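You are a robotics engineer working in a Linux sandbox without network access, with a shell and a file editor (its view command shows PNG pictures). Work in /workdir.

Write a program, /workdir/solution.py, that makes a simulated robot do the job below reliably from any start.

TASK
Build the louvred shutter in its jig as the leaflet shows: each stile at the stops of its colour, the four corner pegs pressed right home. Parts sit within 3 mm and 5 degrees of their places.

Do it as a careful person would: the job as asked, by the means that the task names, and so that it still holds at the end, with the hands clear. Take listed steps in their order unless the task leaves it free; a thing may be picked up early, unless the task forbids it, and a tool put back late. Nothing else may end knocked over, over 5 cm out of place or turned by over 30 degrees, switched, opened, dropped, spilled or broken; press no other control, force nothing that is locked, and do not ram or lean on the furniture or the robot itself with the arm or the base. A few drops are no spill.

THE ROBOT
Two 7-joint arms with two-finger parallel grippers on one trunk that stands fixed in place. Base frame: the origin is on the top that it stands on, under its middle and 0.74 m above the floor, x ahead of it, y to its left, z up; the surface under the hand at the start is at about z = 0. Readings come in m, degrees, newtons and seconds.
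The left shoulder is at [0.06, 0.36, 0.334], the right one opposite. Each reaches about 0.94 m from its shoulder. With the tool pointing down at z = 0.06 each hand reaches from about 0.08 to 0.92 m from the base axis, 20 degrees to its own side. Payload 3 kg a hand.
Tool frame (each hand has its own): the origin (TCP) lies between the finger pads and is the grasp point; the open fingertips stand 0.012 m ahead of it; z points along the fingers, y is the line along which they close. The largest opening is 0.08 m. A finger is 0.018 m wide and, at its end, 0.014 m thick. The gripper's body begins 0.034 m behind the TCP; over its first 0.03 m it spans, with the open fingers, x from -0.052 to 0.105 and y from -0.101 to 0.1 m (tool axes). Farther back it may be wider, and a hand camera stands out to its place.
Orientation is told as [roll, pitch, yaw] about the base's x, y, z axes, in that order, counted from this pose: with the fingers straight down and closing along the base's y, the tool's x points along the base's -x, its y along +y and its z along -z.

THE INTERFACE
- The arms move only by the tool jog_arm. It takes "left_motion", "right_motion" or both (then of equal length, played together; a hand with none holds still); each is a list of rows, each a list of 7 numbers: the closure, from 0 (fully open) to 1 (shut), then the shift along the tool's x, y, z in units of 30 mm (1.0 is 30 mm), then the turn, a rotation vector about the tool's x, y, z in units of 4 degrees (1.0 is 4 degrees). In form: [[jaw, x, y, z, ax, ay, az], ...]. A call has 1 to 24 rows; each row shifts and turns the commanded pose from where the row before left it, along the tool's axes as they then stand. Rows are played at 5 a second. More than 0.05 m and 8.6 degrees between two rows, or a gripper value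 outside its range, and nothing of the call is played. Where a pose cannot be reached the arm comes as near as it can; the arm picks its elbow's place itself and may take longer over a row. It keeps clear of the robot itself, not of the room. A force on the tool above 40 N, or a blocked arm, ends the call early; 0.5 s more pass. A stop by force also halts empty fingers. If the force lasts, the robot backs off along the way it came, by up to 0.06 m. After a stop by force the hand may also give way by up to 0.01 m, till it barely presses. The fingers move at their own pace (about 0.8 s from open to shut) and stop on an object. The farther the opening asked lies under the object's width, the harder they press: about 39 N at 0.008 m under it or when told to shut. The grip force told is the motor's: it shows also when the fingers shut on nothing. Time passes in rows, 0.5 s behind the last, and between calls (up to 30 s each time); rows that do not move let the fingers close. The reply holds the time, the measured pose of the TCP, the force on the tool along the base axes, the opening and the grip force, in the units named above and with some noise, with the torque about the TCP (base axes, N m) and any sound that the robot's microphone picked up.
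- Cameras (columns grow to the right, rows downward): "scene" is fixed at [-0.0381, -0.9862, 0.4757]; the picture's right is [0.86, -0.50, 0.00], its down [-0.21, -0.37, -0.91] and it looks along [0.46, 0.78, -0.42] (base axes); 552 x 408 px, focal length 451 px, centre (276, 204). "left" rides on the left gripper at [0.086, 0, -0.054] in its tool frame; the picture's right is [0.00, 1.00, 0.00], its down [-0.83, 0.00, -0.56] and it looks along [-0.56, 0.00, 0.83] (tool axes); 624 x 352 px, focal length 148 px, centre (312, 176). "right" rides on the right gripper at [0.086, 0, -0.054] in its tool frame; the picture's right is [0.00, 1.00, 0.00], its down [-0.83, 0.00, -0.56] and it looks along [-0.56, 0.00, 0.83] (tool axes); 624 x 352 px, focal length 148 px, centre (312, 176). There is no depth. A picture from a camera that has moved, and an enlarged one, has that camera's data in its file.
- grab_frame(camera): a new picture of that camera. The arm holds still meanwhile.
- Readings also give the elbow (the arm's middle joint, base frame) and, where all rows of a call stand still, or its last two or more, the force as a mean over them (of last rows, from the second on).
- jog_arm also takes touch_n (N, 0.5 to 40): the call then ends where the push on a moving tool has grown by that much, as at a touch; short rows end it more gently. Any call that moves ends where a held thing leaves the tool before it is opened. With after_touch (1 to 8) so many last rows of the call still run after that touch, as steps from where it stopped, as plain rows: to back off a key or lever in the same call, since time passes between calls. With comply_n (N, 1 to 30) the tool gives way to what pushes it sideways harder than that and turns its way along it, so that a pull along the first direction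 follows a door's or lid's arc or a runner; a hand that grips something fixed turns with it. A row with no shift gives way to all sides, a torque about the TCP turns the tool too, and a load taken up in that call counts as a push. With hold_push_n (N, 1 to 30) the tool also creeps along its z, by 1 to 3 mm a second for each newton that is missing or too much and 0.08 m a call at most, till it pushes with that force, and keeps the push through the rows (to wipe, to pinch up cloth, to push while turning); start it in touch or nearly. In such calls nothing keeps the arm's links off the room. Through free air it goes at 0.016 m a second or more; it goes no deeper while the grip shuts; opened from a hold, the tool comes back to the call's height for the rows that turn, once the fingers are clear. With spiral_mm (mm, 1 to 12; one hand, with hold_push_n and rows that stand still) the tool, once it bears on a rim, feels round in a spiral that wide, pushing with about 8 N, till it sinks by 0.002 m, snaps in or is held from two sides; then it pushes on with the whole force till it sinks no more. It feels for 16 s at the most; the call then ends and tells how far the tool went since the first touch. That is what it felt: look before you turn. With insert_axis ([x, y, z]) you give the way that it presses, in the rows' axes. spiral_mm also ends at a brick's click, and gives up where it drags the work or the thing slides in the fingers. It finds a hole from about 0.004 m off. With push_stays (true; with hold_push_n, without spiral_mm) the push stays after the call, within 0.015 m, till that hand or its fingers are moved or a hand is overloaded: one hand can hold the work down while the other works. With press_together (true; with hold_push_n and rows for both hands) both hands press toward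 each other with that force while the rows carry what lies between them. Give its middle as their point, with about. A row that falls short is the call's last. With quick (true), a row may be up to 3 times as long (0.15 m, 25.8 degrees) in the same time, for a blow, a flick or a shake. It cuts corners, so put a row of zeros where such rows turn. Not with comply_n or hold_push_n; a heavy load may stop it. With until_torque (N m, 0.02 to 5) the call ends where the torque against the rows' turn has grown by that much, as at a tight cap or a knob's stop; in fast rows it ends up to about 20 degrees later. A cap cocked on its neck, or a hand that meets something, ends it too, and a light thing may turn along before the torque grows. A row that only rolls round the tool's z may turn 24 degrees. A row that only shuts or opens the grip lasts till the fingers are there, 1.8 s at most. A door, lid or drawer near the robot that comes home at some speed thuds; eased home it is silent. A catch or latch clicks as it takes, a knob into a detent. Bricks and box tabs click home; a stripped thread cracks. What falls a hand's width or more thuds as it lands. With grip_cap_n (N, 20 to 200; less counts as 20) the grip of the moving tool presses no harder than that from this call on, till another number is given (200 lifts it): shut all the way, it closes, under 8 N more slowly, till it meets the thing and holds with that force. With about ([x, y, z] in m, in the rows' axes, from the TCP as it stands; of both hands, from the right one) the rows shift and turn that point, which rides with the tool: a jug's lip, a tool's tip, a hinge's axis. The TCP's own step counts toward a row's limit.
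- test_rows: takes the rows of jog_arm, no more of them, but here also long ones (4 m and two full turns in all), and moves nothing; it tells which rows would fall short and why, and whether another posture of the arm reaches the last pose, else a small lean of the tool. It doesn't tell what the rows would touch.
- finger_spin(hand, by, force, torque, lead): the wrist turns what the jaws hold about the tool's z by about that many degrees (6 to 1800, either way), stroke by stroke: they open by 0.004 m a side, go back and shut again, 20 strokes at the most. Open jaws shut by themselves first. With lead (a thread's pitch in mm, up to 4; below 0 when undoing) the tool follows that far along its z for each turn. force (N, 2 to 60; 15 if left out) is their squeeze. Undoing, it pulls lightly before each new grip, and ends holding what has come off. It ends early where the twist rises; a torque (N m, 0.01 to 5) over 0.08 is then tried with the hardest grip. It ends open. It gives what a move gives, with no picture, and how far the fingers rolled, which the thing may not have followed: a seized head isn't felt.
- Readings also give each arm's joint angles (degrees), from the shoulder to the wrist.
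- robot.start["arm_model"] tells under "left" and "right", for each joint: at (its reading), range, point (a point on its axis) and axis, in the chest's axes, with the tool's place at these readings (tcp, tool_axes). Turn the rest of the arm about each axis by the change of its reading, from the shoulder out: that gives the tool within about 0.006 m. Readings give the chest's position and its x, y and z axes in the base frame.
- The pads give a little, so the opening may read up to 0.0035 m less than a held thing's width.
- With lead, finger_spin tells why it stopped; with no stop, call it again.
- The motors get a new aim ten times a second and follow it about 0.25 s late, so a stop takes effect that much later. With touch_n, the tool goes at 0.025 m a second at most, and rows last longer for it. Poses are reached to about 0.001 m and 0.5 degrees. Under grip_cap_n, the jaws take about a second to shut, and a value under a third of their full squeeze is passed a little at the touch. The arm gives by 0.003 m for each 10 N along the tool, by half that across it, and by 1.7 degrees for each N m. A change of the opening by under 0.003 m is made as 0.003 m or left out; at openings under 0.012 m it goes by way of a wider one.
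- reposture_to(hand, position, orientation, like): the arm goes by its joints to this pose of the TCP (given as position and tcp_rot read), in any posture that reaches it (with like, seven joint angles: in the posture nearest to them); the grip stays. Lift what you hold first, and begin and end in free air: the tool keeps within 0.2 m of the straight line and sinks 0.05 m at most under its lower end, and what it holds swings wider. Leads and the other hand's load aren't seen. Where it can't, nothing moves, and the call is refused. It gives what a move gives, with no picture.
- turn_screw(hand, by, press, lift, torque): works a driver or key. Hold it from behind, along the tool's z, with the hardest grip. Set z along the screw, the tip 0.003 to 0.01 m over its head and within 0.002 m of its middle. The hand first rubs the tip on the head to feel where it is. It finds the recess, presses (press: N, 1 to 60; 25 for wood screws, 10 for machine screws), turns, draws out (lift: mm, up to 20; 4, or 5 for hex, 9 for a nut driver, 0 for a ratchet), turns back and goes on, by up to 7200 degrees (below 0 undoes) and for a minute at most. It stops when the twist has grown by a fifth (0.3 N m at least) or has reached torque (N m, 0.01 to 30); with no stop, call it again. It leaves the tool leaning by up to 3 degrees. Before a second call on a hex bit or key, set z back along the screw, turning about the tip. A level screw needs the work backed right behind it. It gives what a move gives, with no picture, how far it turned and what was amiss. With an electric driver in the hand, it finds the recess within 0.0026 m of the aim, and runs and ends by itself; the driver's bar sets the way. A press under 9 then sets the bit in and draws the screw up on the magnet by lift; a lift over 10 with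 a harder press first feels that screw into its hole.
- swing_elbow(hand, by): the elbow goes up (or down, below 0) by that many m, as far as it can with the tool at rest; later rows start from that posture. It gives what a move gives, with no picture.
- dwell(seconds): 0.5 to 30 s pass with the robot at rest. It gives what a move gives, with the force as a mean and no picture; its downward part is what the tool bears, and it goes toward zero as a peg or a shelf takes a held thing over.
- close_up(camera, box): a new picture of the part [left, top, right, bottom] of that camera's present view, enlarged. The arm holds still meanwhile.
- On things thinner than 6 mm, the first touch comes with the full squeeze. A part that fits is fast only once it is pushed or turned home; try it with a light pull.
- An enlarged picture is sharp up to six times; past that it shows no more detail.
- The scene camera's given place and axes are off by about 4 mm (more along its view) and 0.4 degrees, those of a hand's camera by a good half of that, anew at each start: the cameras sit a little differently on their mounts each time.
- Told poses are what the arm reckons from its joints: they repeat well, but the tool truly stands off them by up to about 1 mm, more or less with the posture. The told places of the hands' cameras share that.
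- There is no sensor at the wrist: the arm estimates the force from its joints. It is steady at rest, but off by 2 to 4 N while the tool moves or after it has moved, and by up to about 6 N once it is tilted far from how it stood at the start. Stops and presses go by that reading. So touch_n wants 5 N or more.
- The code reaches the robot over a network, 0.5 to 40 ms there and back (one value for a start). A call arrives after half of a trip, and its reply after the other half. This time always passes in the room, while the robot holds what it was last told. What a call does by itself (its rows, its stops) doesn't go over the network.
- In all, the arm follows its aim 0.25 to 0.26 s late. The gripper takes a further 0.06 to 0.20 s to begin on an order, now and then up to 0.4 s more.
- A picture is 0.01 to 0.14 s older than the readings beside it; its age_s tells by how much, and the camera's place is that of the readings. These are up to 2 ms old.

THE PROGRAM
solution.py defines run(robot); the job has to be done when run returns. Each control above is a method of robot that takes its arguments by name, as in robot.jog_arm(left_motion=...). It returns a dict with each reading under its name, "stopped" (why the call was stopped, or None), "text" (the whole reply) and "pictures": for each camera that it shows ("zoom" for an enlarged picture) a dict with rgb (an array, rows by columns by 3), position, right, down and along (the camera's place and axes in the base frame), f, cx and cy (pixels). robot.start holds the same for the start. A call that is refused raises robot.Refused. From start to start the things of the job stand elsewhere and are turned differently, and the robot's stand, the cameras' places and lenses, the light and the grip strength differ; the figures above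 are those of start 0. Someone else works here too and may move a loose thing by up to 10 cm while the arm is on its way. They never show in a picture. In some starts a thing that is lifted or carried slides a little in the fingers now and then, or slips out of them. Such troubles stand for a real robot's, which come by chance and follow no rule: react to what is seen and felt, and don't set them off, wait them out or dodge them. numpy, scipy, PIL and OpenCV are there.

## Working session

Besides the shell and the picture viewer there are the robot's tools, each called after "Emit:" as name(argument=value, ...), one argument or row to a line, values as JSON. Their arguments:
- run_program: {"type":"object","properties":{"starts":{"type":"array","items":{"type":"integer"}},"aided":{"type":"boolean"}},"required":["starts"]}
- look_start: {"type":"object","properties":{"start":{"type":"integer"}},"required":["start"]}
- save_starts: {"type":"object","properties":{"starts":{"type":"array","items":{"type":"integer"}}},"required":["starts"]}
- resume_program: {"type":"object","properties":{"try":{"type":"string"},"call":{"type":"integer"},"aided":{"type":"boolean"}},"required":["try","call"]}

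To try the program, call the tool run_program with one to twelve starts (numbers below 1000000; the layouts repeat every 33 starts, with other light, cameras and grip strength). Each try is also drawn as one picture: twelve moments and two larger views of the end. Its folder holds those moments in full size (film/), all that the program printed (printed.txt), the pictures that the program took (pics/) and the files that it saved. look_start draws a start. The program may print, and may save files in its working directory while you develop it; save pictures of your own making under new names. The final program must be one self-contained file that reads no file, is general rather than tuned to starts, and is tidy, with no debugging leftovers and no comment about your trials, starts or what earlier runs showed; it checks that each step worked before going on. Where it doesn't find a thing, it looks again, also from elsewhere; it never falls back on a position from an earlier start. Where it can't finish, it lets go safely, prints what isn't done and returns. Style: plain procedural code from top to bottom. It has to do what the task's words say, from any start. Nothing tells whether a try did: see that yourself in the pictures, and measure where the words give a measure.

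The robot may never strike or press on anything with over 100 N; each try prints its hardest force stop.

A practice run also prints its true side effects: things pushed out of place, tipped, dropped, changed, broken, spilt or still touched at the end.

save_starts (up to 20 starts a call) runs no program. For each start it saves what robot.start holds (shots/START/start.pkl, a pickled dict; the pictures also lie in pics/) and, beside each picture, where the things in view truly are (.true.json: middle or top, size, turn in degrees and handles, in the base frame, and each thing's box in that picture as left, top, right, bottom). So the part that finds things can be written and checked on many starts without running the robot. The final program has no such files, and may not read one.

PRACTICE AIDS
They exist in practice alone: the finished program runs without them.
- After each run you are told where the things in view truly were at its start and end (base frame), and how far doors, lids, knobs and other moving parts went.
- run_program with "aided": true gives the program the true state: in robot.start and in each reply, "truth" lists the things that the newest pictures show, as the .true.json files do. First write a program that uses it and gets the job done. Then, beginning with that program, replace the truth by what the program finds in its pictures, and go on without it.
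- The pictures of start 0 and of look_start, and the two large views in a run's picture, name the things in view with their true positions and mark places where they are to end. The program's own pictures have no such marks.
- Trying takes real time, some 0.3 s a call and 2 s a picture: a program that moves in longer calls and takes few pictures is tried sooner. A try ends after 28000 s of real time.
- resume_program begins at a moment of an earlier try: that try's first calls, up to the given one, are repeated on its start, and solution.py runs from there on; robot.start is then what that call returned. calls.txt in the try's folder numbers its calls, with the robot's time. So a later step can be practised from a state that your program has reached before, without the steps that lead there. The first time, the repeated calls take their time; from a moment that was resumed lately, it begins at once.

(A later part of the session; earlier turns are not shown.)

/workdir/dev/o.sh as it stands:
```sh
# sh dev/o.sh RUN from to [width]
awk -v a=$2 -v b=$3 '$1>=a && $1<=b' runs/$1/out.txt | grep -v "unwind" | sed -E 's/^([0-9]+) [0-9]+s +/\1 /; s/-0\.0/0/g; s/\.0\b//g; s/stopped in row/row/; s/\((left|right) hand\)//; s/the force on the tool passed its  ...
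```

Emit:
run_program(
  starts=[35,40,43,46,48,49,54,55,56,57,58,59],
)

```text
start 35: the program ran to its end; ended at 986 s after 602 calls; force stops 1, the hardest at 40 N; side effects: none; picture: runs/034_start35/film.png
truly, at the start (base frame, m): front shutter stile middle [0.387, 0.352, 0.018], turned -3.0 degrees; cover strip middle [0.368, 0.427, 0.005], turned 1.0 degrees; shutter rail middle [0.449, -0.308, 0.023], turned -7.0 degrees; back shutter stile middle [0.333, 0.281, 0.018], turned 3.0 degrees; cover strip middle [0.482, 0.565, 0.005], turned -171.0 degrees; shutter rail middle [0.571, -0.347, 0.023], turned -18.0 degrees; louvre slat middle [0.29, -0.213, 0.023], turned -90.0 degrees; louvre slat middle [0.29, -0.247, 0.023], turned -90.0 degrees; louvre slat middle [0.29, -0.281, 0.023], turned -90.0 degrees; louvre slat middle [0.29, -0.315, 0.023], turned -90.0 degrees; louvre slat middle [0.29, -0.349, 0.023], turned -90.0 degrees; louvre slat middle [0.29, -0.383, 0.023], turned -90.0 degrees; louvre slat middle [0.29, -0.417, 0.023], turned -90.0 degrees; corner peg middle [0.267, -0.485, 0.034], turned -90.0 degrees; corner peg middle [0.309, -0.485, 0.034], turned -90.0 degrees; corner peg middle [0.351, -0.485, 0.034], turned -90.0 degrees
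truly, at the end (base frame, m): front shutter stile middle [0.238, 0.03, 0.03], turned -90.0 degrees; cover strip middle [0.432, 0.03, 0.052], turned -90.0 degrees; shutter rail middle [0.335, 0.18, 0.035], turned 90.0 degrees; back shutter stile middle [0.432, 0.03, 0.03], turned -90.0 degrees; cover strip middle [0.239, 0.03, 0.052], turned 90.0 degrees; shutter rail middle [0.335, -0.12, 0.035], turned -90.0 degrees; louvre slat middle [0.334, 0.132, 0.032], turned -90.0 degrees; louvre slat middle [0.335, 0.1, 0.032], turned -90.0 degrees; louvre slat middle [0.335, 0.068, 0.032], turned -90.0 degrees; louvre slat middle [0.335, 0.036, 0.032], turned -90.0 degrees; louvre slat middle [0.334, 0.004, 0.032], turned -90.0 degrees; louvre slat middle [0.335, -0.028, 0.032], turned -90.0 degrees; louvre slat middle [0.334, -0.06, 0.032], turned -90.0 degrees; corner peg middle [0.238, -0.119, 0.045], turned -5.0 degrees; corner peg middle [0.432, 0.18, 0.045], turned 53.0 degrees; corner peg middle [0.432, -0.12, 0.045], turned -23.0 degrees
The shutter is built.

start 40: the program ran to its end; ended at 1169 s after 688 calls; force stops 0; side effects: none; picture: runs/034_start40/film.png
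truly, at the start (base frame, m): front shutter stile middle [0.437, 0.349, 0.018], turned 0.0 degrees; cover strip middle [0.351, 0.412, 0.005], turned 0.0 degrees; shutter rail middle [0.454, -0.34, 0.023], turned 3.0 degrees; back shutter stile middle [0.334, 0.264, 0.018], turned 2.0 degrees; cover strip middle [0.284, 0.5, 0.005], turned 1.0 degrees; shutter rail middle [0.595, -0.334, 0.023], turned -29.0 degrees; louvre slat middle [0.29, -0.213, 0.023], turned -90.0 degrees; louvre slat middle [0.29, -0.247, 0.023], turned -90.0 degrees; louvre slat middle [0.29, -0.281, 0.023], turned -90.0 degrees; louvre slat middle [0.29, -0.315, 0.023], turned -90.0 degrees; louvre slat middle [0.29, -0.349, 0.023], turned -90.0 degrees; louvre slat middle [0.29, -0.383, 0.023], turned -90.0 degrees; louvre slat middle [0.29, -0.417, 0.023], turned -90.0 degrees; corner peg middle [0.267, -0.485, 0.034], turned -90.0 degrees; corner peg middle [0.309, -0.485, 0.034], turned -90.0 degrees; corner peg middle [0.351, -0.485, 0.034], turned -90.0 degrees
truly, at the end (base frame, m): front shutter stile middle [0.238, 0.03, 0.03], turned -90.0 degrees; cover strip middle [0.432, 0.03, 0.052], turned -90.0 degrees; shutter rail middle [0.335, 0.18, 0.035], turned 90.0 degrees; back shutter stile middle [0.432, 0.03, 0.03], turned -90.0 degrees; cover strip middle [0.239, 0.03, 0.052], turned -90.0 degrees; shutter rail middle [0.335, -0.12, 0.035], turned -90.0 degrees; louvre slat middle [0.335, 0.131, 0.032], turned -90.0 degrees; louvre slat middle [0.336, 0.099, 0.032], turned -90.0 degrees; louvre slat middle [0.335, 0.067, 0.032], turned -90.0 degrees; louvre slat middle [0.335, 0.035, 0.032], turned -90.0 degrees; louvre slat middle [0.336, 0.003, 0.032], turned -90.0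 degrees; louvre slat middle [0.336, -0.029, 0.032], turned -90.0 degrees; louvre slat middle [0.335, -0.061, 0.032], turned -90.0 degrees; corner peg middle [0.239, -0.12, 0.045], turned 25.0 degrees; corner peg middle [0.432, 0.179, 0.045], turned -90.0 degrees; corner peg middle [0.432, -0.12, 0.045], turned 105.0 degrees
The shutter is built.

start 43: the program ran to its end; ended at 1379 s after 822 calls; force stops 0; side effects: none; picture: runs/034_start43/film.png
truly, at the start (base frame, m): front shutter stile middle [0.342, 0.354, 0.018], turned 1.0 degrees; cover strip middle [0.397, 0.413, 0.005], turned -1.0 degrees; shutter rail middle [0.487, -0.282, 0.023], turned 0.0 degrees; back shutter stile middle [0.47, 0.279, 0.018], turned 0.0 degrees; cover strip middle [0.278, 0.511, 0.005], turned 13.0 degrees; shutter rail middle [0.391, -0.581, 0.023], turned 105.0 degrees; louvre slat middle [0.29, -0.213, 0.023], turned -90.0 degrees; louvre slat middle [0.29, -0.247, 0.023], turned -90.0 degrees; louvre slat middle [0.29, -0.281, 0.023], turned -90.0 degrees; louvre slat middle [0.29, -0.315, 0.023], turned -90.0 degrees; louvre slat middle [0.29, -0.349, 0.023], turned -90.0 degrees; louvre slat middle [0.29, -0.383, 0.023], turned -90.0 degrees; louvre slat middle [0.29, -0.417, 0.023], turned -90.0 degrees; corner peg middle [0.267, -0.485, 0.034], turned -90.0 degrees; corner peg middle [0.309, -0.485, 0.034], turned -90.0 degrees; corner peg middle [0.351, -0.485, 0.034], turned -90.0 degrees
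truly, at the end (base frame, m): front shutter stile middle [0.238, 0.03, 0.03], turned -90.0 degrees; cover strip middle [0.432, 0.03, 0.052], turned -90.0 degrees; shutter rail middle [0.335, 0.18, 0.035], turned 90.0 degrees; back shutter stile middle [0.432, 0.03, 0.03], turned -90.0 degrees; cover strip middle [0.239, 0.03, 0.052], turned -90.0 degrees; shutter rail middle [0.335, -0.12, 0.035], turned 90.0 degrees; louvre slat middle [0.335, 0.132, 0.032], turned -90.0 degrees; louvre slat middle [0.336, 0.1, 0.032], turned -90.0 degrees; louvre slat middle [0.336, 0.068, 0.032], turned -90.0 degrees; louvre slat middle [0.335, 0.036, 0.032], turned -90.0 degrees; louvre slat middle [0.335, 0.004, 0.032], turned 90.0 degrees; louvre slat middle [0.335, -0.028, 0.032], turned -90.0 degrees; louvre slat middle [0.335, -0.06, 0.032], turned -90.0 degrees; corner peg middle [0.238, -0.12, 0.044], turned 7.0 degrees; corner peg middle [0.432, 0.18, 0.045], turned 75.0 degrees; corner peg middle [0.432, -0.12, 0.045], turned -29.0 degrees
The shutter is built.

start 46: the program ran to its end; ended at 1025 s after 630 calls; force stops 1, the hardest at 51 N; side effects: none; picture: runs/034_start46/film.png
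truly, at the start (base frame, m): front shutter stile middle [0.334, 0.337, 0.018], turned 0.0 degrees; cover strip middle [0.403, 0.455, 0.005], turned -2.0 degrees; shutter rail middle [0.518, -0.219, 0.023], turned 76.0 degrees; back shutter stile middle [0.303, 0.249, 0.018], turned 4.0 degrees; cover strip middle [0.413, 0.547, 0.005], turned -11.0 degrees; shutter rail middle [0.533, -0.464, 0.023], turned -157.0 degrees; louvre slat middle [0.29, -0.213, 0.023], turned -90.0 degrees; louvre slat middle [0.29, -0.247, 0.023], turned -90.0 degrees; louvre slat middle [0.29, -0.281, 0.023], turned -90.0 degrees; louvre slat middle [0.29, -0.315, 0.023], turned -90.0 degrees; louvre slat middle [0.29, -0.349, 0.023], turned -90.0 degrees; louvre slat middle [0.29, -0.383, 0.023], turned -90.0 degrees; louvre slat middle [0.29, -0.417, 0.023], turned -90.0 degrees; corner peg middle [0.267, -0.485, 0.034], turned -90.0 degrees; corner peg middle [0.309, -0.485, 0.034], turned -90.0 degrees; corner peg middle [0.351, -0.485, 0.034], turned -90.0 degrees
truly, at the end (base frame, m): front shutter stile middle [0.238, 0.03, 0.03], turned -90.0 degrees; cover strip middle [0.432, 0.03, 0.052], turned -90.0 degrees; shutter rail middle [0.335, 0.18, 0.035], turned -90.0 degrees; back shutter stile middle [0.432, 0.03, 0.03], turned -90.0 degrees; cover strip middle [0.238, 0.03, 0.052], turned -90.0 degrees; shutter rail middle [0.335, -0.12, 0.035], turned -90.0 degrees; louvre slat middle [0.335, 0.131, 0.032], turned -90.0 degrees; louvre slat middle [0.334, 0.099, 0.032], turned -90.0 degrees; louvre slat middle [0.336, 0.067, 0.032], turned -90.0 degrees; louvre slat middle [0.334, 0.035, 0.032], turned -90.0 degrees; louvre slat middle [0.335, 0.003, 0.032],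 turned -90.0 degrees; louvre slat middle [0.335, -0.029, 0.032], turned -90.0 degrees; louvre slat middle [0.335, -0.061, 0.032], turned -90.0 degrees; corner peg middle [0.238, -0.12, 0.044], turned 5.0 degrees; corner peg middle [0.432, 0.18, 0.045], turned -81.0 degrees; corner peg middle [0.432, -0.12, 0.045], turned -37.0 degrees
The shutter is built.

start 48: the program ran to its end; ended at 998 s after 609 calls; force stops 1, the hardest at 47 N; side effects: none; picture: runs/034_start48/film.png
truly, at the start (base frame, m): front shutter stile middle [0.405, 0.34, 0.018], turned 1.0 degrees; cover strip middle [0.384, 0.43, 0.005], turned -1.0 degrees; shutter rail middle [0.424, -0.328, 0.023], turned -4.0 degrees; back shutter stile middle [0.37, 0.258, 0.018], turned 2.0 degrees; cover strip middle [0.417, 0.553, 0.005], turned -18.0 degrees; shutter rail middle [0.505, -0.202, 0.023], turned -173.0 degrees; louvre slat middle [0.29, -0.213, 0.023], turned -90.0 degrees; louvre slat middle [0.29, -0.247, 0.023], turned -90.0 degrees; louvre slat middle [0.29, -0.281, 0.023], turned -90.0 degrees; louvre slat middle [0.29, -0.315, 0.023], turned -90.0 degrees; louvre slat middle [0.29, -0.349, 0.023], turned -90.0 degrees; louvre slat middle [0.29, -0.383, 0.023], turned -90.0 degrees; louvre slat middle [0.29, -0.417, 0.023], turned -90.0 degrees; corner peg middle [0.267, -0.485, 0.034], turned -90.0 degrees; corner peg middle [0.309, -0.485, 0.034], turned -90.0 degrees; corner peg middle [0.351, -0.485, 0.034], turned -90.0 degrees
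truly, at the end (base frame, m): front shutter stile middle [0.238, 0.03, 0.03], turned -90.0 degrees; cover strip middle [0.432, 0.03, 0.052], turned -90.0 degrees; shutter rail middle [0.335, -0.12, 0.035], turned -90.0 degrees; back shutter stile middle [0.432, 0.03, 0.03], turned -90.0 degrees; cover strip middle [0.238, 0.03, 0.052], turned -90.0 degrees; shutter rail middle [0.335, 0.18, 0.035], turned -90.0 degrees; louvre slat middle [0.335, 0.132, 0.032], turned -90.0 degrees; louvre slat middle [0.335, 0.1, 0.032], turned -90.0 degrees; louvre slat middle [0.335, 0.068, 0.032], turned -90.0 degrees; louvre slat middle [0.335, 0.036, 0.032], turned -90.0 degrees; louvre slat middle [0.334, 0.004, 0.032], turned -90.0 degrees; louvre slat middle [0.335, -0.028, 0.032], turned -90.0 degrees; louvre slat middle [0.335, -0.06, 0.032], turned -90.0 degrees; corner peg middle [0.238, -0.12, 0.045], turned -16.0 degrees; corner peg middle [0.432, 0.18, 0.045], turned 1.0 degrees; corner peg middle [0.432, -0.119, 0.045], turned -129.0 degrees
The shutter is built.

start 49: the program ran to its end; ended at 1516 s after 857 calls; force stops 1, the hardest at 57 N; side effects: none; picture: runs/034_start49/film.png
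truly, at the start (base frame, m): front shutter stile middle [0.37, 0.338, 0.018], turned -1.0 degrees; cover strip middle [0.336, 0.412, 0.005], turned -4.0 degrees; shutter rail middle [0.497, -0.073, 0.023], turned 2.0 degrees; back shutter stile middle [0.343, 0.275, 0.018], turned 2.0 degrees; cover strip middle [0.395, 0.528, 0.005], turned 167.0 degrees; shutter rail middle [0.503, -0.325, 0.023], turned -14.0 degrees; louvre slat middle [0.29, -0.213, 0.023], turned -90.0 degrees; louvre slat middle [0.29, -0.247, 0.023], turned -90.0 degrees; louvre slat middle [0.29, -0.281, 0.023], turned -90.0 degrees; louvre slat middle [0.29, -0.315, 0.023], turned -90.0 degrees; louvre slat middle [0.29, -0.349, 0.023], turned -90.0 degrees; louvre slat middle [0.29, -0.383, 0.023], turned -90.0 degrees; louvre slat middle [0.29, -0.417, 0.023], turned -90.0 degrees; corner peg middle [0.267, -0.485, 0.034], turned -90.0 degrees; corner peg middle [0.309, -0.485, 0.034], turned -90.0 degrees; corner peg middle [0.351, -0.485, 0.034], turned -90.0 degrees
truly, at the end (base frame, m): front shutter stile middle [0.238, 0.03, 0.03], turned -90.0 degrees; cover strip middle [0.432, 0.03, 0.052], turned -90.0 degrees; shutter rail middle [0.335, 0.18, 0.035], turned 90.0 degrees; back shutter stile middle [0.432, 0.03, 0.03], turned -90.0 degrees; cover strip middle [0.239, 0.03, 0.052], turned 90.0 degrees; shutter rail middle [0.335, -0.12, 0.035], turned -90.0 degrees; louvre slat middle [0.335, 0.132, 0.032], turned -90.0 degrees; louvre slat middle [0.335, 0.1, 0.032], turned -90.0 degrees; louvre slat middle [0.334, 0.068, 0.032], turned -90.0 degrees; louvre slat middle [0.334, 0.036, 0.032], turned -90.0 degrees; louvre slat middle [0.334, 0.004, 0.032], turned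 -90.0 degrees; louvre slat middle [0.336, -0.028, 0.032], turned 90.0 degrees; louvre slat middle [0.336, -0.06, 0.032], turned -90.0 degrees; corner peg middle [0.239, -0.119, 0.045], turned 9.0 degrees; corner peg middle [0.432, 0.18, 0.045], turned 0.0 degrees; corner peg middle [0.432, -0.12, 0.045], turned -27.0 degrees
The shutter is built.

start 54: the program ran to its end; ended at 1103 s after 655 calls; force stops 0; side effects: none; picture: runs/034_start54/film.png
truly, at the start (base frame, m): front shutter stile middle [0.39, 0.341, 0.018], turned 2.0 degrees; cover strip middle [0.408, 0.405, 0.005], turned -1.0 degrees; shutter rail middle [0.438, -0.285, 0.023], turned -5.0 degrees; back shutter stile middle [0.371, 0.25, 0.018], turned 2.0 degrees; cover strip middle [0.394, 0.524, 0.005], turned -14.0 degrees; shutter rail middle [0.627, -0.31, 0.023], turned 179.0 degrees; louvre slat middle [0.29, -0.213, 0.023], turned -90.0 degrees; louvre slat middle [0.29, -0.247, 0.023], turned -90.0 degrees; louvre slat middle [0.29, -0.281, 0.023], turned -90.0 degrees; louvre slat middle [0.29, -0.315, 0.023], turned -90.0 degrees; louvre slat middle [0.29, -0.349, 0.023], turned -90.0 degrees; louvre slat middle [0.29, -0.383, 0.023], turned -90.0 degrees; louvre slat middle [0.29, -0.417, 0.023], turned -90.0 degrees; corner peg middle [0.267, -0.485, 0.034], turned -90.0 degrees; corner peg middle [0.309, -0.485, 0.034], turned -90.0 degrees; corner peg middle [0.351, -0.485, 0.034], turned -90.0 degrees
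truly, at the end (base frame, m): front shutter stile middle [0.238, 0.03, 0.03], turned -90.0 degrees; cover strip middle [0.432, 0.03, 0.052], turned -90.0 degrees; shutter rail middle [0.335, 0.18, 0.035], turned 90.0 degrees; back shutter stile middle [0.432, 0.03, 0.03], turned -90.0 degrees; cover strip middle [0.238, 0.03, 0.052], turned -90.0 degrees; shutter rail middle [0.335, -0.12, 0.035], turned 90.0 degrees; louvre slat middle [0.336, 0.131, 0.032], turned -90.0 degrees; louvre slat middle [0.336, 0.099, 0.032], turned -90.0 degrees; louvre slat middle [0.335, 0.067, 0.032], turned -90.0 degrees; louvre slat middle [0.335, 0.035, 0.032], turned -90.0 degrees; louvre slat middle [0.335, 0.003, 0.032], turned -90.0 degrees; louvre slat middle [0.335, -0.029, 0.032], turned -90.0 degrees; louvre slat middle [0.334, -0.061, 0.032], turned -90.0 degrees; corner peg middle [0.238, -0.12, 0.045], turned -28.0 degrees; corner peg middle [0.237, 0.18, 0.045], turned 71.0 degrees; corner peg middle [0.432, 0.18, 0.045], turned -7.0 degrees
The shutter is built.

start 55: the program ran to its end; ended at 1129 s after 654 calls; force stops 0; side effects: none; picture: runs/034_start55/film.png
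truly, at the start (base frame, m): front shutter stile middle [0.308, 0.335, 0.018], turned 1.0 degrees; cover strip middle [0.421, 0.413, 0.005], turned -8.0 degrees; shutter rail middle [0.39, -0.58, 0.023], turned 75.0 degrees; back shutter stile middle [0.333, 0.265, 0.018], turned -2.0 degrees; cover strip middle [0.252, 0.571, 0.005], turned -22.0 degrees; shutter rail middle [0.565, -0.361, 0.023], turned -127.0 degrees; louvre slat middle [0.29, -0.213, 0.023], turned -90.0 degrees; louvre slat middle [0.29, -0.247, 0.023], turned -90.0 degrees; louvre slat middle [0.29, -0.281, 0.023], turned -90.0 degrees; louvre slat middle [0.29, -0.315, 0.023], turned -90.0 degrees; louvre slat middle [0.29, -0.349, 0.023], turned -90.0 degrees; louvre slat middle [0.29, -0.383, 0.023], turned -90.0 degrees; louvre slat middle [0.29, -0.417, 0.023], turned -90.0 degrees; corner peg middle [0.267, -0.485, 0.034], turned -90.0 degrees; corner peg middle [0.309, -0.485, 0.034], turned -90.0 degrees; corner peg middle [0.351, -0.485, 0.034], turned -90.0 degrees
truly, at the end (base frame, m): front shutter stile middle [0.238, 0.03, 0.03], turned -90.0 degrees; cover strip middle [0.432, 0.03, 0.052], turned -90.0 degrees; shutter rail middle [0.335, -0.12, 0.035], turned 90.0 degrees; back shutter stile middle [0.432, 0.03, 0.03], turned -90.0 degrees; cover strip middle [0.239, 0.03, 0.052], turned -90.0 degrees; shutter rail middle [0.335, 0.18, 0.035], turned 90.0 degrees; louvre slat middle [0.335, 0.132, 0.032], turned -90.0 degrees; louvre slat middle [0.336, 0.1, 0.032], turned -90.0 degrees; louvre slat middle [0.335, 0.068, 0.032], turned -90.0 degrees; louvre slat middle [0.335, 0.036, 0.032], turned -90.0 degrees; louvre slat middle [0.336, 0.004, 0.032], turned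 -90.0 degrees; louvre slat middle [0.335, -0.028, 0.032], turned -90.0 degrees; louvre slat middle [0.335, -0.06, 0.032], turned -90.0 degrees; corner peg middle [0.239, -0.119, 0.045], turned 164.0 degrees; corner peg middle [0.432, 0.18, 0.045], turned -3.0 degrees; corner peg middle [0.432, -0.119, 0.045], turned -102.0 degrees
The shutter is built.

start 56: the program ran to its end; ended at 1523 s after 906 calls; force stops 1, the hardest at 55 N; side effects: none; picture: runs/034_start56/film.png
truly, at the start (base frame, m): front shutter stile middle [0.37, 0.342, 0.018], turned -4.0 degrees; cover strip middle [0.365, 0.434, 0.005], turned 0.0 degrees; shutter rail middle [0.419, -0.282, 0.023], turned -1.0 degrees; back shutter stile middle [0.284, 0.255, 0.018], turned -179.0 degrees; cover strip middle [0.336, 0.533, 0.005], turned -170.0 degrees; shutter rail middle [0.365, -0.557, 0.023], turned -101.0 degrees; louvre slat middle [0.29, -0.213, 0.023], turned -90.0 degrees; louvre slat middle [0.29, -0.247, 0.023], turned -90.0 degrees; louvre slat middle [0.29, -0.281, 0.023], turned -90.0 degrees; louvre slat middle [0.29, -0.315, 0.023], turned -90.0 degrees; louvre slat middle [0.29, -0.349, 0.023], turned -90.0 degrees; louvre slat middle [0.29, -0.383, 0.023], turned -90.0 degrees; louvre slat middle [0.29, -0.417, 0.023], turned -90.0 degrees; corner peg middle [0.267, -0.485, 0.034], turned -90.0 degrees; corner peg middle [0.309, -0.485, 0.034], turned -90.0 degrees; corner peg middle [0.351, -0.485, 0.034], turned -90.0 degrees
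truly, at the end (base frame, m): front shutter stile middle [0.238, 0.03, 0.03], turned -90.0 degrees; cover strip middle [0.432, 0.03, 0.052], turned -90.0 degrees; shutter rail middle [0.335, 0.18, 0.035], turned 90.0 degrees; back shutter stile middle [0.432, 0.03, 0.03], turned -90.0 degrees; cover strip middle [0.239, 0.03, 0.052], turned 90.0 degrees; shutter rail middle [0.335, -0.12, 0.035], turned -90.0 degrees; louvre slat middle [0.334, 0.132, 0.032], turned -90.0 degrees; louvre slat middle [0.335, 0.1, 0.032], turned -90.0 degrees; louvre slat middle [0.335, 0.068, 0.032], turned -90.0 degrees; louvre slat middle [0.335, 0.036, 0.032], turned -90.0 degrees; louvre slat middle [0.335, 0.004, 0.032], turned -90.0 degrees; louvre slat middle [0.335, -0.028, 0.032], turned -90.0 degrees; louvre slat middle [0.335, -0.06, 0.032], turned -90.0 degrees; corner peg middle [0.239, -0.119, 0.045], turned 2.0 degrees; corner peg middle [0.238, 0.18, 0.045], turned -14.0 degrees; corner peg middle [0.432, 0.18, 0.045], turned -98.0 degrees
The shutter is built.

start 57: the program ran to its end; ended at 968 s after 586 calls; force stops 0; side effects: none; picture: runs/034_start57/film.png
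truly, at the start (base frame, m): front shutter stile middle [0.337, 0.349, 0.018], turned 0.0 degrees; cover strip middle [0.384, 0.425, 0.005], turned 0.0 degrees; shutter rail middle [0.638, -0.354, 0.023], turned 161.0 degrees; back shutter stile middle [0.302, 0.258, 0.018], turned 7.0 degrees; cover strip middle [0.303, 0.512, 0.005], turned 0.0 degrees; shutter rail middle [0.511, -0.433, 0.023], turned -10.0 degrees; louvre slat middle [0.29, -0.213, 0.023], turned -90.0 degrees; louvre slat middle [0.29, -0.247, 0.023], turned -90.0 degrees; louvre slat middle [0.29, -0.281, 0.023], turned -90.0 degrees; louvre slat middle [0.29, -0.315, 0.023], turned -90.0 degrees; louvre slat middle [0.29, -0.349, 0.023], turned -90.0 degrees; louvre slat middle [0.29, -0.383, 0.023], turned -90.0 degrees; louvre slat middle [0.29, -0.417, 0.023], turned -90.0 degrees; corner peg middle [0.267, -0.485, 0.034], turned -90.0 degrees; corner peg middle [0.309, -0.485, 0.034], turned -90.0 degrees; corner peg middle [0.351, -0.485, 0.034], turned -90.0 degrees
truly, at the end (base frame, m): front shutter stile middle [0.238, 0.03, 0.03], turned -90.0 degrees; cover strip middle [0.432, 0.03, 0.052], turned -90.0 degrees; shutter rail middle [0.335, 0.18, 0.035], turned -90.0 degrees; back shutter stile middle [0.432, 0.03, 0.03], turned -90.0 degrees; cover strip middle [0.238, 0.03, 0.052], turned -90.0 degrees; shutter rail middle [0.335, -0.12, 0.035], turned -90.0 degrees; louvre slat middle [0.334, 0.132, 0.032], turned -90.0 degrees; louvre slat middle [0.335, 0.1, 0.032], turned -90.0 degrees; louvre slat middle [0.335, 0.068, 0.032], turned -90.0 degrees; louvre slat middle [0.335, 0.036, 0.032], turned -90.0 degrees; louvre slat middle [0.335, 0.004, 0.032], turned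 -90.0 degrees; louvre slat middle [0.335, -0.028, 0.032], turned -90.0 degrees; louvre slat middle [0.334, -0.06, 0.032], turned -90.0 degrees; corner peg middle [0.237, -0.12, 0.044], turned 22.0 degrees; corner peg middle [0.432, 0.18, 0.045], turned -5.0 degrees; corner peg middle [0.432, -0.12, 0.045], turned -29.0 degrees
The shutter is built.

start 58: the program ran to its end; ended at 1093 s after 637 calls; force stops 0; side effects: none; picture: runs/034_start58/film.png
truly, at the start (base frame, m): front shutter stile middle [0.38, 0.351, 0.018], turned 1.0 degrees; cover strip middle [0.295, 0.432, 0.005], turned -4.0 degrees; shutter rail middle [0.427, -0.293, 0.023], turned 6.0 degrees; back shutter stile middle [0.271, 0.269, 0.018], turned -5.0 degrees; cover strip middle [0.239, 0.522, 0.005], turned 172.0 degrees; shutter rail middle [0.642, -0.282, 0.023], turned 48.0 degrees; louvre slat middle [0.29, -0.213, 0.023], turned -90.0 degrees; louvre slat middle [0.29, -0.247, 0.023], turned -90.0 degrees; louvre slat middle [0.29, -0.281, 0.023], turned -90.0 degrees; louvre slat middle [0.29, -0.315, 0.023], turned -90.0 degrees; louvre slat middle [0.29, -0.349, 0.023], turned -90.0 degrees; louvre slat middle [0.29, -0.383, 0.023], turned -90.0 degrees; louvre slat middle [0.29, -0.417, 0.023], turned -90.0 degrees; corner peg middle [0.393, -0.485, 0.034], turned -90.0 degrees; shutter leaflet middle [0.654, 0.085, 0.133], turned -90.0 degrees
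truly, at the end (base frame, m): front shutter stile middle [0.238, 0.03, 0.03], turned -90.0 degrees; cover strip middle [0.432, 0.03, 0.052], turned -90.0 degrees; shutter rail middle [0.335, 0.18, 0.035], turned 90.0 degrees; back shutter stile middle [0.432, 0.03, 0.03], turned -90.0 degrees; cover strip middle [0.239, 0.03, 0.052], turned 90.0 degrees; shutter rail middle [0.335, -0.12, 0.035], turned 90.0 degrees; louvre slat middle [0.335, 0.131, 0.032], turned -90.0 degrees; louvre slat middle [0.335, 0.099, 0.032], turned -90.0 degrees; louvre slat middle [0.335, 0.067, 0.032], turned -90.0 degrees; louvre slat middle [0.334, 0.035, 0.032], turned -90.0 degrees; louvre slat middle [0.335, 0.003, 0.032], turned -90.0 degrees; louvre slat middle [0.334, -0.029, 0.032], turned -90.0 degrees; louvre slat middle [0.335, -0.061, 0.032], turned -90.0 degrees; corner peg middle [0.238, -0.12, 0.044], turned 18.0 degrees; corner peg middle [0.432, 0.18, 0.045], turned -15.0 degrees; corner peg middle [0.432, -0.12, 0.045], turned -30.0 degrees
The shutter is built.

start 59: the program ran to its end; ended at 1013 s after 614 calls; force stops 0; side effects: none; picture: runs/034_start59/film.png
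truly, at the start (base frame, m): front shutter stile middle [0.305, 0.346, 0.018], turned 5.0 degrees; cover strip middle [0.382, 0.424, 0.005], turned -1.0 degrees; shutter rail middle [0.425, -0.288, 0.023], turned 4.0 degrees; back shutter stile middle [0.34, 0.261, 0.018], turned 1.0 degrees; cover strip middle [0.295, 0.506, 0.005], turned -9.0 degrees; shutter rail middle [0.585, -0.398, 0.023], turned 118.0 degrees; louvre slat middle [0.29, -0.213, 0.023], turned -90.0 degrees; louvre slat middle [0.29, -0.247, 0.023], turned -90.0 degrees; louvre slat middle [0.29, -0.281, 0.023], turned -90.0 degrees; louvre slat middle [0.29, -0.315, 0.023], turned -90.0 degrees; louvre slat middle [0.29, -0.349, 0.023], turned -90.0 degrees; louvre slat middle [0.29, -0.383, 0.023], turned -90.0 degrees; louvre slat middle [0.29, -0.417, 0.023], turned -90.0 degrees; corner peg middle [0.267, -0.485, 0.034], turned -90.0 degrees; corner peg middle [0.309, -0.485, 0.034], turned -90.0 degrees; corner peg middle [0.351, -0.485, 0.034], turned -90.0 degrees
truly, at the end (base frame, m): front shutter stile middle [0.238, 0.03, 0.03], turned -90.0 degrees; cover strip middle [0.432, 0.03, 0.052], turned -90.0 degrees; shutter rail middle [0.335, 0.18, 0.035], turned 90.0 degrees; back shutter stile middle [0.432, 0.03, 0.03], turned -90.0 degrees; cover strip middle [0.239, 0.03, 0.052], turned -90.0 degrees; shutter rail middle [0.335, -0.12, 0.035], turned 90.0 degrees; louvre slat middle [0.335, 0.132, 0.032], turned -90.0 degrees; louvre slat middle [0.335, 0.1, 0.032], turned -90.0 degrees; louvre slat middle [0.334, 0.068, 0.032], turned -90.0 degrees; louvre slat middle [0.336, 0.036, 0.032], turned -90.0 degrees; louvre slat middle [0.335, 0.004, 0.032], turned -90.0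 degrees; louvre slat middle [0.335, -0.028, 0.032], turned -90.0 degrees; louvre slat middle [0.335, -0.06, 0.032], turned -90.0 degrees; corner peg middle [0.238, -0.12, 0.044], turned -32.0 degrees; corner peg middle [0.432, 0.18, 0.045], turned 98.0 degrees; corner peg middle [0.432, -0.12, 0.045], turned -28.0 degrees
The shutter is built.
```

```bash
cd /workdir; cp -r src src_v7; python3 dev/sum2.py 034 | cut -c1-360; for r in runs/034_*; do echo -n "$r snaps "; grep -c snap $r/out.txt; grep -E "JIG" $r/out.txt | cut -c10-70; done | paste - - -
```

```text
== runs/034_start35
  [2]@173 p c@201 OK
  [16]@573 p 40N@600 OK
== runs/034_start40
  [1]@126 p c@149 OK
  [2]@156 p c@185 OK
  [12]@435 p c@454 OK
  [13]@459 p c@479 c@485 c@491 c@495 c@501 c@507 c@515 c@521 c@527 c@535 OK
  [15]@582 p DROP@593 placeX@593 f117(455 -197 5 -140 -89 -115|0.92) f118(470 -258 5 -90 -90 14|0.46) p TF@634:the arm fell short  TF@634:the arm fell short  p OK
== runs/034_start43
  [2]@179 p c@209 OK
  [8]@360 p c@384 c@390 c@406 sitsX@427 f94(346 -31 37 90 11 177|1.00) f95(347 -31 38 90 11 177|0.53) p p c@477 c@483 c@492 placeX@504 c@510 f110(293 -313 7 0 -0 0|0.94) f111(292 -314 7 0 -0 0|0.74) p OK
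  [12]@630 p c@648 OK
  [14]@692 p DROP@703 placeX@703 f143(453 -259 3 77 -89 -5|0.95) f144(433 -318 4 -62 -90 -46|0.66) p p OK
== runs/034_start46
  [0]@83 p c@115 OK
  [12]@422 p c@442 OK
  [13]@453 p c@472 c@478 c@484 c@492 c@498 OK
  [15]@552 p c@570 c@576 c@582 c@590 OK
  [16]@603 p 40N@628 OK
== runs/034_start48
  [0]@97 pickX@103 p OK
  [3]@212 p c@242 OK
  [15]@548 p 40N@577 OK
== runs/034_start49
  [9]@365 p DROP@375 placeX@375 f79(339 -297 23 88 9 174|1.00) f80(339 -296 24 90 9 174|0.75) p p c@420 c@446 c@461 c@476 placeX@483 c@489 f99(283 -281 8 -0 -0 0|0.94) f100(283 -281 8 -0 -0 0|0.79) p OK
  [12]@581 p DROP@591 placeX@591 f119(427 434 -0 -1 -0 154|0.68) f120(427 434 -1 -0 0 154|0.89) p OK
  [16]@728 p DROP@738 placeX@738 f134(318 -378 5 -176 -86 71|0.94) f135(319 -378 4 -77 -90 -27|0.84) choose_gripX@755 f136(474 391 4 -164 -89 64|0.69) f137(474 391 4 76 -89 -176|0.73) p DROP@798 f143(480 248 2 -51 -90 -106|0.93) f144(480 249 4 -50 -90 -106|0.75) p p 40N@855 OK
== runs/034_start54
  [0]@99 pickX@103 p OK
  [1]@145 p c@174 OK
  [10]@410 DROP@418 pickX@418 f98(290 -416 8 -1 -0 -180|0.81) f99(290 -417 9 -0 -0 -180|0.73) p OK
  [11]@459 p c@478 OK
  [14]@544 pickX@548 f117(308 -484 2 0 0 16|0.98) f118(308 -484 3 0 -0 40|0.81) p OK
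== runs/034_start55
  [1]@128 p DROP@139 placeX@139 f29(312 173 51 180 -4 -82|0.70) f30(312 173 51 180 -4 -82|0.63) p p p OK
  [2]@222 p c@254 c@260 OK
== runs/034_start56
  [12]@448 p c@466 OK
  [13]@477 p c@495 c@501 c@507 c@515 c@521 c@527 c@535 c@541 c@547 c@555 c@561 c@567 c@572 c@578 c@584 placeX@585 c@591 f123(342 -485 30 168 -87 27|0.90) f124(342 -484 27 84 -89 111|0.88) p DROP@619 f130(423 -225 3 -105 -89 -18|0.91) f131(423 -224 3 83 -89 154|0.73) p p OK
  [15]@705 p c@721 c@727 c@733 c@737 c@743 c@749 c@753 c@759 c@765 c@771 c@779 c@785 c@791 c@795 c@801 c@807 placeX@808 c@813 f154(515 -484 4 -117 -89 118|0.93) f155(516 -484 3 106 -90 -106|0.83) p p OK
  [16]@877 p 40N@904 OK
== runs/034_start57
  [0]@83 p c@112 OK
  [3]@187 pickX@190 p OK
  [12]@432 p c@449 OK
== runs/034_start58
  [0]@81 p DROP@95 placeX@95 f24(370 226 30 80 -1 -41|0.89) f25(370 226 30 80 -1 -41|0.88) p p OK
  [10]@422 pickX@425 f87(289 -416 10 -1 -0 180|0.84) f88(289 -416 8 -0 -0 -180|0.77) p OK
== runs/034_start59
  [1]@142 p c@170 OK
  [2]@176 p c@203 OK
  [13]@483 p c@504 c@510 OK
runs/034_start35 snaps 4	 JIG left [335.2 30.4 -0.7 0.1 -0.0 0.0] [-1.7 -3.3 0.5 0.2 0	 JIG right [335.1 30.6 -0.1 0.1 -0.0 0.1] [1.8 0.1 -1.4 0.1 -
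runs/034_start40 snaps 4	  JIG left [334.6 30.2 -0.0 0.0 0.1 0.0] [2.3 -2.5 0.6 0.0 0.	  JIG right [335.4 29.3 0.5 0.0 0.0 -0.1] [-0.5 1.8 -0.3 -0.2
runs/034_start43 snaps 4	  JIG left [335.3 29.9 0.2 0.1 -0.1 -0.1] [0.2 -2.6 -2.9 0.1 	  JIG right [335.6 31.2 0.0 0.1 -0.1 0.0] [1.5 -1.6 -0.4 -0.2
runs/034_start46 snaps 4	  JIG left [335.3 30.2 -0.3 -0.0 0.0 0.1] [1.4 -0.4 2.0 -0.1 	  JIG right [334.7 29.9 0.1 -0.1 0.0 0.0] [-0.4 1.4 2.0 -0.0 
runs/034_start48 snaps 4	 JIG left [334.9 30.3 -0.3 0.0 0.0 0.0] [-0.5 -1.2 -8.7 -0.1 	 JIG right [335.6 29.9 0.2 -0.0 0.0 -0.1] [0.7 1.5 -1.0 0.0 -
runs/034_start49 snaps 4	  JIG left [335.2 30.3 -0.3 0.1 -0.0 0.0] [0.7 -1.4 -0.5 -0.0	  JIG right [334.7 30.5 -0.3 0.0 -0.0 0.1] [1.0 0.4 3.6 -0.0 
runs/034_start54 snaps 4	  JIG left [334.9 30.1 0.1 -0.0 0.0 0.1] [1.1 -1.9 -2.0 0.0 -	  JIG right [334.3 29.2 -0.7 -0.0 0.1 -0.1] [1.0 1.2 -4.9 -0.
runs/034_start55 snaps 4	  JIG left [334.9 29.6 -0.4 -0.0 -0.0 -0.1] [-2.8 -0.4 -3.1 -	  JIG right [334.1 30.4 -0.2 0.0 -0.0 0.1] [-1.0 1.0 -3.7 0.2
runs/034_start56 snaps 4	  JIG left [335.4 30.4 0.2 0.0 -0.1 0.1] [0.2 1.2 -1.3 -0.1 0	  JIG right [334.9 30.7 -0.9 0.1 -0.1 0.1] [1.7 -1.7 -5.6 0.1
runs/034_start57 snaps 4	 JIG left [334.8 30.0 0.1 0.0 0.1 0.0] [-0.7 -1.6 -1.7 0.2 -0	 JIG right [335.1 30.0 -0.1 0.1 0.0 -0.0] [-0.4 1.9 -1.9 -0.0
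runs/034_start58 snaps 4	  JIG left [334.9 30.3 -0.0 0.1 0.1 0.1] [0.1 0.6 4.3 0.1 -0.	  JIG right [334.3 30.0 -0.2 0.1 0.1 0.0] [0.9 -1.6 -5.1 0.1 
runs/034_start59 snaps 4	  JIG left [335.0 29.8 -0.0 -0.0 -0.0 -0.0] [-0.3 -0.8 -5.0 -	  JIG right [334.6 30.1 -0.3 0.0 -0.0 -0.0] [-0.8 2.5 2.2 -0.
```

```bash
cd /workdir && sh dev/o.sh 034_start56 477 535 150 | grep -v "settled\|choose"; echo; sh dev/o.sh 034_start46 463 500 150 | grep -v "settled\|choose"
```

```text
477 fit#99 cover strip [476, 477] [238.5 31 47 0.1 0 -89.9] d (0.5 0.7 -0.1 0 0 0.1) sup 1.00
477 <sits True
477 <install True
477 >install  13
477 >pick  right peg[351 -484 4 0 0 0] [0 0 51 0 0 0]
478 play l 19 [420 520 320 0 15 0] err (1.2 1 -0.7 -0.2 0.2 -0.1) F [0.5, 0.1, -2] o 79.9   q[ -3 -18 -17 137 -10  75 -15]
479 play r 10 [400 -360 200 0 15 0] err (-0.2 0.3 0.7 0 -0.3 0.3) F [1, 1, 0.2] o 79.9   
481 play r 9 [351 -484 90 0 0 0] err (0 -1 0.6 -0.1 0 0.1) F [-1.7, 1.8, 0.6] o 20.4   
482 fit#100 peg [482] [352.3 -484.5 3.9 0 -2.6 0] d (1.3 -0.4 -0.1 0 -2.6 0) sup 0.88
483 play r 7 [349.8 -484.5 75.9 0 0 0] err (0.6 0 0.2 -0.1 0 0.1) F [-1.1, 0.9, 1] o 20.4 {'touch_n': 12}  
487 play r 9 [349.8 -484.5 54.9 0 0 0] err (-0.3 -0.2 -0.2 0.3 0.2 0.1) F [-1.4, 1, 0.4] o 20.4 {'touch_n': 12}  
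488 play r 4 [349.8 -484.5 54.9 0 0 0] err (-0.3 -0.3 -0.1 0.3 0.2 0.1) F [-1.3, 0.9, 0.6] o 8.2   
489 play r 10 [349.8 -484.5 101 0 0 0] err (-0.7 -0.6 -0.1 0.3 0.2 0.1) F [-0.1, 0.9, 0.4] o 8.2   
489 <pick True
489 >place  right peg[349.4 -485 50 0 0 0] [97 150 15 0 0 0] [0 0 0 0 0 90]
491 play r 43 [431.6 180.5 126.3 0.2 0.1 90.2] err (-0.5 0.1 -0.6 0.3 0.2 0) F [-1.4, 0.6, 0.1] o 8.2   q[ 40  35  18 103 -13  45 -26]
492 fit#101 peg [492] [430.8 182.9 72.8 0.4 0.7 90.1] d (-0.1 1.7 -2 -1.1 0.3 0) sup 0.50
492 fit#102 peg [492] [430.8 182.5 72.9 0.4 0.8 90.1] d (-0.1 5 -1.8 -1.2 0.3 0) sup 0.50
492 fit#103 peg [492] [430.8 183.6 72.8 0.4 -0.1 90.1] d (-0.1 -1.4 -2 -0.3 0.3 0) sup 0.50
492 fit#104 peg [492] [430.8 181.2 72.6 0.5 2.7 90.1] d (-0.2 7.5 -2.1 -3.1 0.4 0) sup 0.25
492 fit#105 peg [492] [430.8 184.4 72 0.4 -2.1 90.1] d (-0.1 -4.3 -2.8 1.7 0.3 0) sup 0.00
492 fit#106 peg [492] [430.8 185.4 74.6 0.3 -5.2 90.1] d (0 -0.3 -0.4 -0.2 0.2 0) sup 0.50
492 fit#107 peg [492] [430.8 184.5 74.2 0.3 -3.6 90.1] d (-0.1 2.5 -0.5 -1.8 0.2 0) sup 0.50
492 fit#108 peg [492] [430.8 186.3 75.1 0.3 -6.5 90.1] d (0 -3.1 -0.3 1.1 0.2 0) sup 0.94
492 fit#109 cover strip [492] [432.4 31.2 46.1 0.1 0.1 -89.9] d (0.5 0.3 0 0 0 0) sup 0.93
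493 play r 6 [431.9 181.2 111.2 0 6.2 90.2] err (0.1 0 -0.5 0 0.1 -0.1) F [-0.3, 2.6, 0.4] o 8.2   
495 play r 16 [432 181.2 76.2 0 6.2 90.2] err (0.2 0 31.3 0 0.2 -0.1) F [-0.4, 1, 1.1] o 8.2 {'touch_n': 8} row 5 : TOUCH 
496 play r 6 [431.9 183.2 106 0 6.2 90.2] err (0.4 -0.9 1.3 -0.2 0.1 0) F [-1.2, -1.2, 5.6] o 8.2   
498 play r 6 [429.9 181.2 106 0 6.2 90.2] err (0.9 -0.2 1.2 0.1 -0.2 -0.1) F [0.2, 0.8, 4.9] o 8.2   
501 play r 14 [432 181.2 76.2 0 6.2 90.2] err (0.3 -0.4 31.2 0.1 0 0) F [-0.5, 0.6, 0.7] o 8.2 {'touch_n': 8} row 4 : TOUCH 
502 play r 6 [431.9 183.2 105.9 0 6.2 90.2] err (-0.2 -0.4 1.4 -0.1 0 0) F [-0.2, -0.7, 7.5] o 8.2   
504 play r 6 [429.9 181.2 105.9 0 6.2 90.2] err (0.3 0.1 1.4 0.2 -0.1 -0.1) F [0.6, 1.3, 3.3] o 8.2   
507 play r 14 [432 181.2 76.2 0 6.2 90.2] err (0.2 0.2 30.9 0.1 0 0) F [-1.1, 0.8, 1.5] o 8.2 {'touch_n': 8} row 4 : TOUCH 
508 play r 9 [431.9 181.1 126.2 0 6.2 90.2] err (-1 -0.2 -0.1 0.1 0 0) F [-1.1, 0.4, -0.6] o 8.2   
509 fit#110 peg [509] [431 179.7 76.2 -0.2 0.3 90.1] d (0 -1.3 1 -0.4 -0.1 0) sup 0.94
509 fit#111 cover strip [509] [431.6 30.7 45.9 0.1 0.1 -89.9] d (-0.3 -0.2 -0.2 0 0 0) sup 1.00
510 play r 6 [431.2 181.6 110.1 0.1 5.8 90.2] err (-0.7 0.4 0 -0.3 -0.1 0) F [-0.7, 1.4, 1.3] o 8.2   
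515 play r 16 [431.3 181.6 75.1 0.1 5.8 90.2] err (-0.2 0.3 32 -0.3 0 0.5) F [-0.8, 1.2, 1.5] o 8.2 {'touch_n': 8} row 5 : TOUCH 
516 play r 6 [431.2 183.6 105.6 0.1 5.8 90.2] err (0.1 -1.4 1.5 0.2 -0.3 -0.1) F [-2.4, -0.7, 5.3] o 8.2   
518 play r 6 [429.2 181.6 105.6 0.1 5.8 90.2] err (0.5 -0.3 1.6 0.3 -0.5 -0.1) F [-0.2, 1, 5.1] o 8.2   
521 play r 15 [431.3 181.6 75.1 0.1 5.8 90.2] err (0.1 -0.1 32.2 0.4 -0.4 0) F [-1.4, 1.9, 1.3] o 8.2 {'touch_n': 8} row 4 : TOUCH 
522 play r 6 [431.2 183.6 105.8 0.1 5.8 90.2] err (-0.2 -0.3 1.4 0 0.1 0) F [-1.1, 0.9, 3.5] o 8.2   
524 play r 6 [429.2 181.6 105.8 0.1 5.8 90.2] err (0.2 0 1.3 0 -0.1 -0.1) F [0.3, -0.3, 5.5] o 8.2   
527 play r 15 [431.3 181.6 75.1 0.1 5.8 90.2] err (0 -0.1 31.9 -0.1 0.2 -0.1) F [-1.2, -0.2, 2.7] o 8.2 {'touch_n': 8} row 4 : TOUCH 
528 play r 9 [431.2 181.6 125.1 0.1 5.8 90.2] err (-0.2 -0.2 -0.2 0 0.1 0) F [-2, 0.9, -0.7] o 8.2   
529 fit#112 peg [529] [430.7 179 75.6 0.1 0.2 90.1] d (-0.2 -1.5 0.7 -0.2 0.1 0) sup 0.97
529 fit#113 cover strip [529] [432 30.5 45.9 0.1 0.1 -89.9] d (0.1 -0.4 -0.2 0 0 0) sup 1.00
530 play r 6 [431.8 182.6 109.4 0 5.5 90.2] err (-0.8 -0.4 0.2 -0.2 -0.2 -0.1) F [-0.9, 2, 0.2] o 8.2   
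535 play r 16 [431.8 182.7 74.4 0 5.5 90.2] err (-0.4 -0.2 32.3 -0.1 0.1 0) F [-1.1, 1.5, -0.3] o 8.2 {'touch_n': 8} row 5 : TOUCH 

463 play r 10 [350.3 -485 101 0 0 0] err (-0.4 0.5 0 0.2 0.1 -0.1) F [-2.9, 0.8, -1.2] o 8   
463 <pick True
463 >place  right peg[349.7 -484.4 50.3 0 0.1 0] [97 150 15 0 0 0] [0 0 0 0 0 90]
465 play r 43 [431.8 180.1 126.5 0.2 0.1 89.9] err (-2 0.1 0.8 0.4 -0.2 0.4) F [-0.9, -0.2, -0.5] o 8   q[ 39  34  18 103 -14  44 -26]
466 fit#102 peg [466] [429.8 181.4 75.3 0 0.3 90.4] d (-0.1 1 -1.4 -0.6 0.2 0) sup 0.50
466 fit#103 peg [466] [429.8 180.4 75 0 1.9 90.4] d (-0.2 3.8 -1.6 -2.2 0.2 0) sup 0.50
466 fit#104 peg [466] [429.7 182.7 75.7 0 -1.8 90.4] d (-0.1 -1.5 -1 1.5 0.2 0) sup 0.50
466 fit#105 peg [466] [429.8 179.9 72.9 -0.1 2.2 90.4] d (-0.1 7 -3.7 -2.5 0.1 0) sup 0.12
466 fit#106 peg [466] [429.8 183.2 78.5 -0.1 -1.7 90.4] d (-0.1 -4.7 1.8 1.4 0.1 0) sup 0.12
466 fit#107 peg [466] [429.7 183.8 77.1 0.1 -5.5 90.4] d (-0.2 -1 0.2 0.2 0.3 0) sup 0.50
466 fit#108 peg [466] [429.7 183 76.7 0.1 -4.1 90.4] d (-0.2 1.9 0.2 -1.2 0.3 0) sup 0.50
466 fit#109 peg [466] [429.7 184.5 77.5 0 -6.5 90.4] d (-0.1 -4 0.3 1.2 0.3 0) sup 0.94
466 fit#110 cover strip [466] [431.8 29.5 46.9 0 -0.1 -90] d (0.1 -0.5 -0.2 0 0 0) sup 0.96
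467 play r 6 [431.9 180.9 110.6 0 6.3 89.9] err (-1.8 0.1 0.6 0.3 -0.3 0.2) F [-3.6, -0.8, -0.7] o 8   
472 play r 16 [431.9 180.8 75.6 0 6.3 89.9] err (0.4 0.3 31.5 0 0.1 0.2) F [-1, 0.9, 0.6] o 8 {'touch_n': 8} row 5 : TOUCH 
473 play r 6 [431.9 182.9 105.6 0 6.3 89.9] err (0.4 -0.7 1.5 -0.2 -0.2 -0.2) F [-1.6, -1.4, 5.4] o 8   
475 play r 6 [429.9 180.9 105.6 0 6.3 89.9] err (1.4 0.2 1.6 0 -0.4 -0.3) F [1.1, -0.5, 4.7] o 8   
478 play r 14 [432 180.8 75.6 0 6.3 89.9] err (-0.1 0.5 31.4 0.1 -0.2 -0.2) F [-2.1, 0.4, 2] o 8 {'touch_n': 8} row 4 : TOUCH 
479 play r 6 [432 182.9 105.5 0 6.3 89.9] err (0.3 -1.1 1.5 -0.2 -0.2 -0.2) F [-1.5, -2.5, 6] o 8   
481 play r 6 [430 180.9 105.5 0 6.3 89.9] err (1.4 -0.7 1.9 0.2 -0.4 -0.2) F [0.5, -0.1, 5.3] o 8   
484 play r 14 [432.2 180.8 75.6 0 6.3 89.9] err (0.2 0 31.6 0.1 -0.2 -0.2) F [-0.6, 0.4, 3] o 8 {'touch_n': 8} row 3 : TOUCH 
485 play r 9 [431.9 180.9 125.6 0 6.3 89.9] err (0 -0.5 -0.4 -0.1 0.1 0.2) F [-0.9, 1, 0.5] o 8   
486 fit#111 peg [486] [431.7 177.6 75.8 0.4 1.4 90.2] d (-0.1 -1.3 0.6 -1.2 0.2 0) sup 0.97
486 fit#112 cover strip [486] [432.1 30.3 46.9 0 -0.1 -90] d (0.4 0.4 -0.2 0 0 0) sup 0.92
487 play r 6 [432 182 110.1 -0.2 5.1 89.9] err (-0.4 -0.4 0.3 -0.3 0.1 0.2) F [-2.6, 1.2, 1.4] o 8   
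492 play r 16 [432 182 75.1 -0.2 5.1 89.9] err (0 -1 32 0.4 0 0.2) F [-1.1, 1.4, -0.5] o 8 {'touch_n': 8} row 5 : TOUCH 
493 play r 6 [432 184 105.6 -0.2 5.1 89.9] err (-0.5 0.6 0 -0.1 -0.3 -0.3) F [-2.7, -0.4, 1.1] o 8   
495 play r 6 [430 182.9 105.6 -0.2 5.1 89.9] err (0.3 0.2 0.4 0 -0.3 -0.3) F [0.7, 1.5, -0.8] o 8   
498 play r 15 [432 182.9 75.1 -0.2 5.1 89.9] err (-0.1 0.3 5.2 -0.1 0.1 -0.3) F [-0.7, 0.5, 3.2] o 8 {'touch_n': 8} row 12 : TOUCH 
499 play r 6 [432 184.9 78.8 -0.2 5.1 89.9] err (0.2 -1.9 0.7 0 -0.1 0.2) F [-4, -3, 3.8] o 8   
```

```bash
cd /workdir && cat dev/sf.py; python3 dev/sf.py 034_start56 f101 f108 v492 f112
```

```text
# sf.py RUN f12 v30 ... : draw fits / views
exec(open('dev/base.py').read())
L=loadrun(sys.argv[1]);ims=[]
for a in sys.argv[2:]:
    if a[0]=='v': ims.append(lab(draw(getview(L,int(a[1:])),[]),a));continue
    ids,name,guess,spread,reaches,solids,T=L['fits'][int(a[1:])]
    for i in ids:
        v=getview(L,i);m=MODELS[name]
        if 'outline' in m: m=m['outline'](apply(inverse(T),camera(v)[:3,3]))
        ims.append(lab(draw(v,[(m,T)],solids),f'{a} v{i}'))
tile(ims,'v/a.png',min(3,len(ims)) if len(ims)!=4 else 2,1 if len(ims)<=4 else 0.8)
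```

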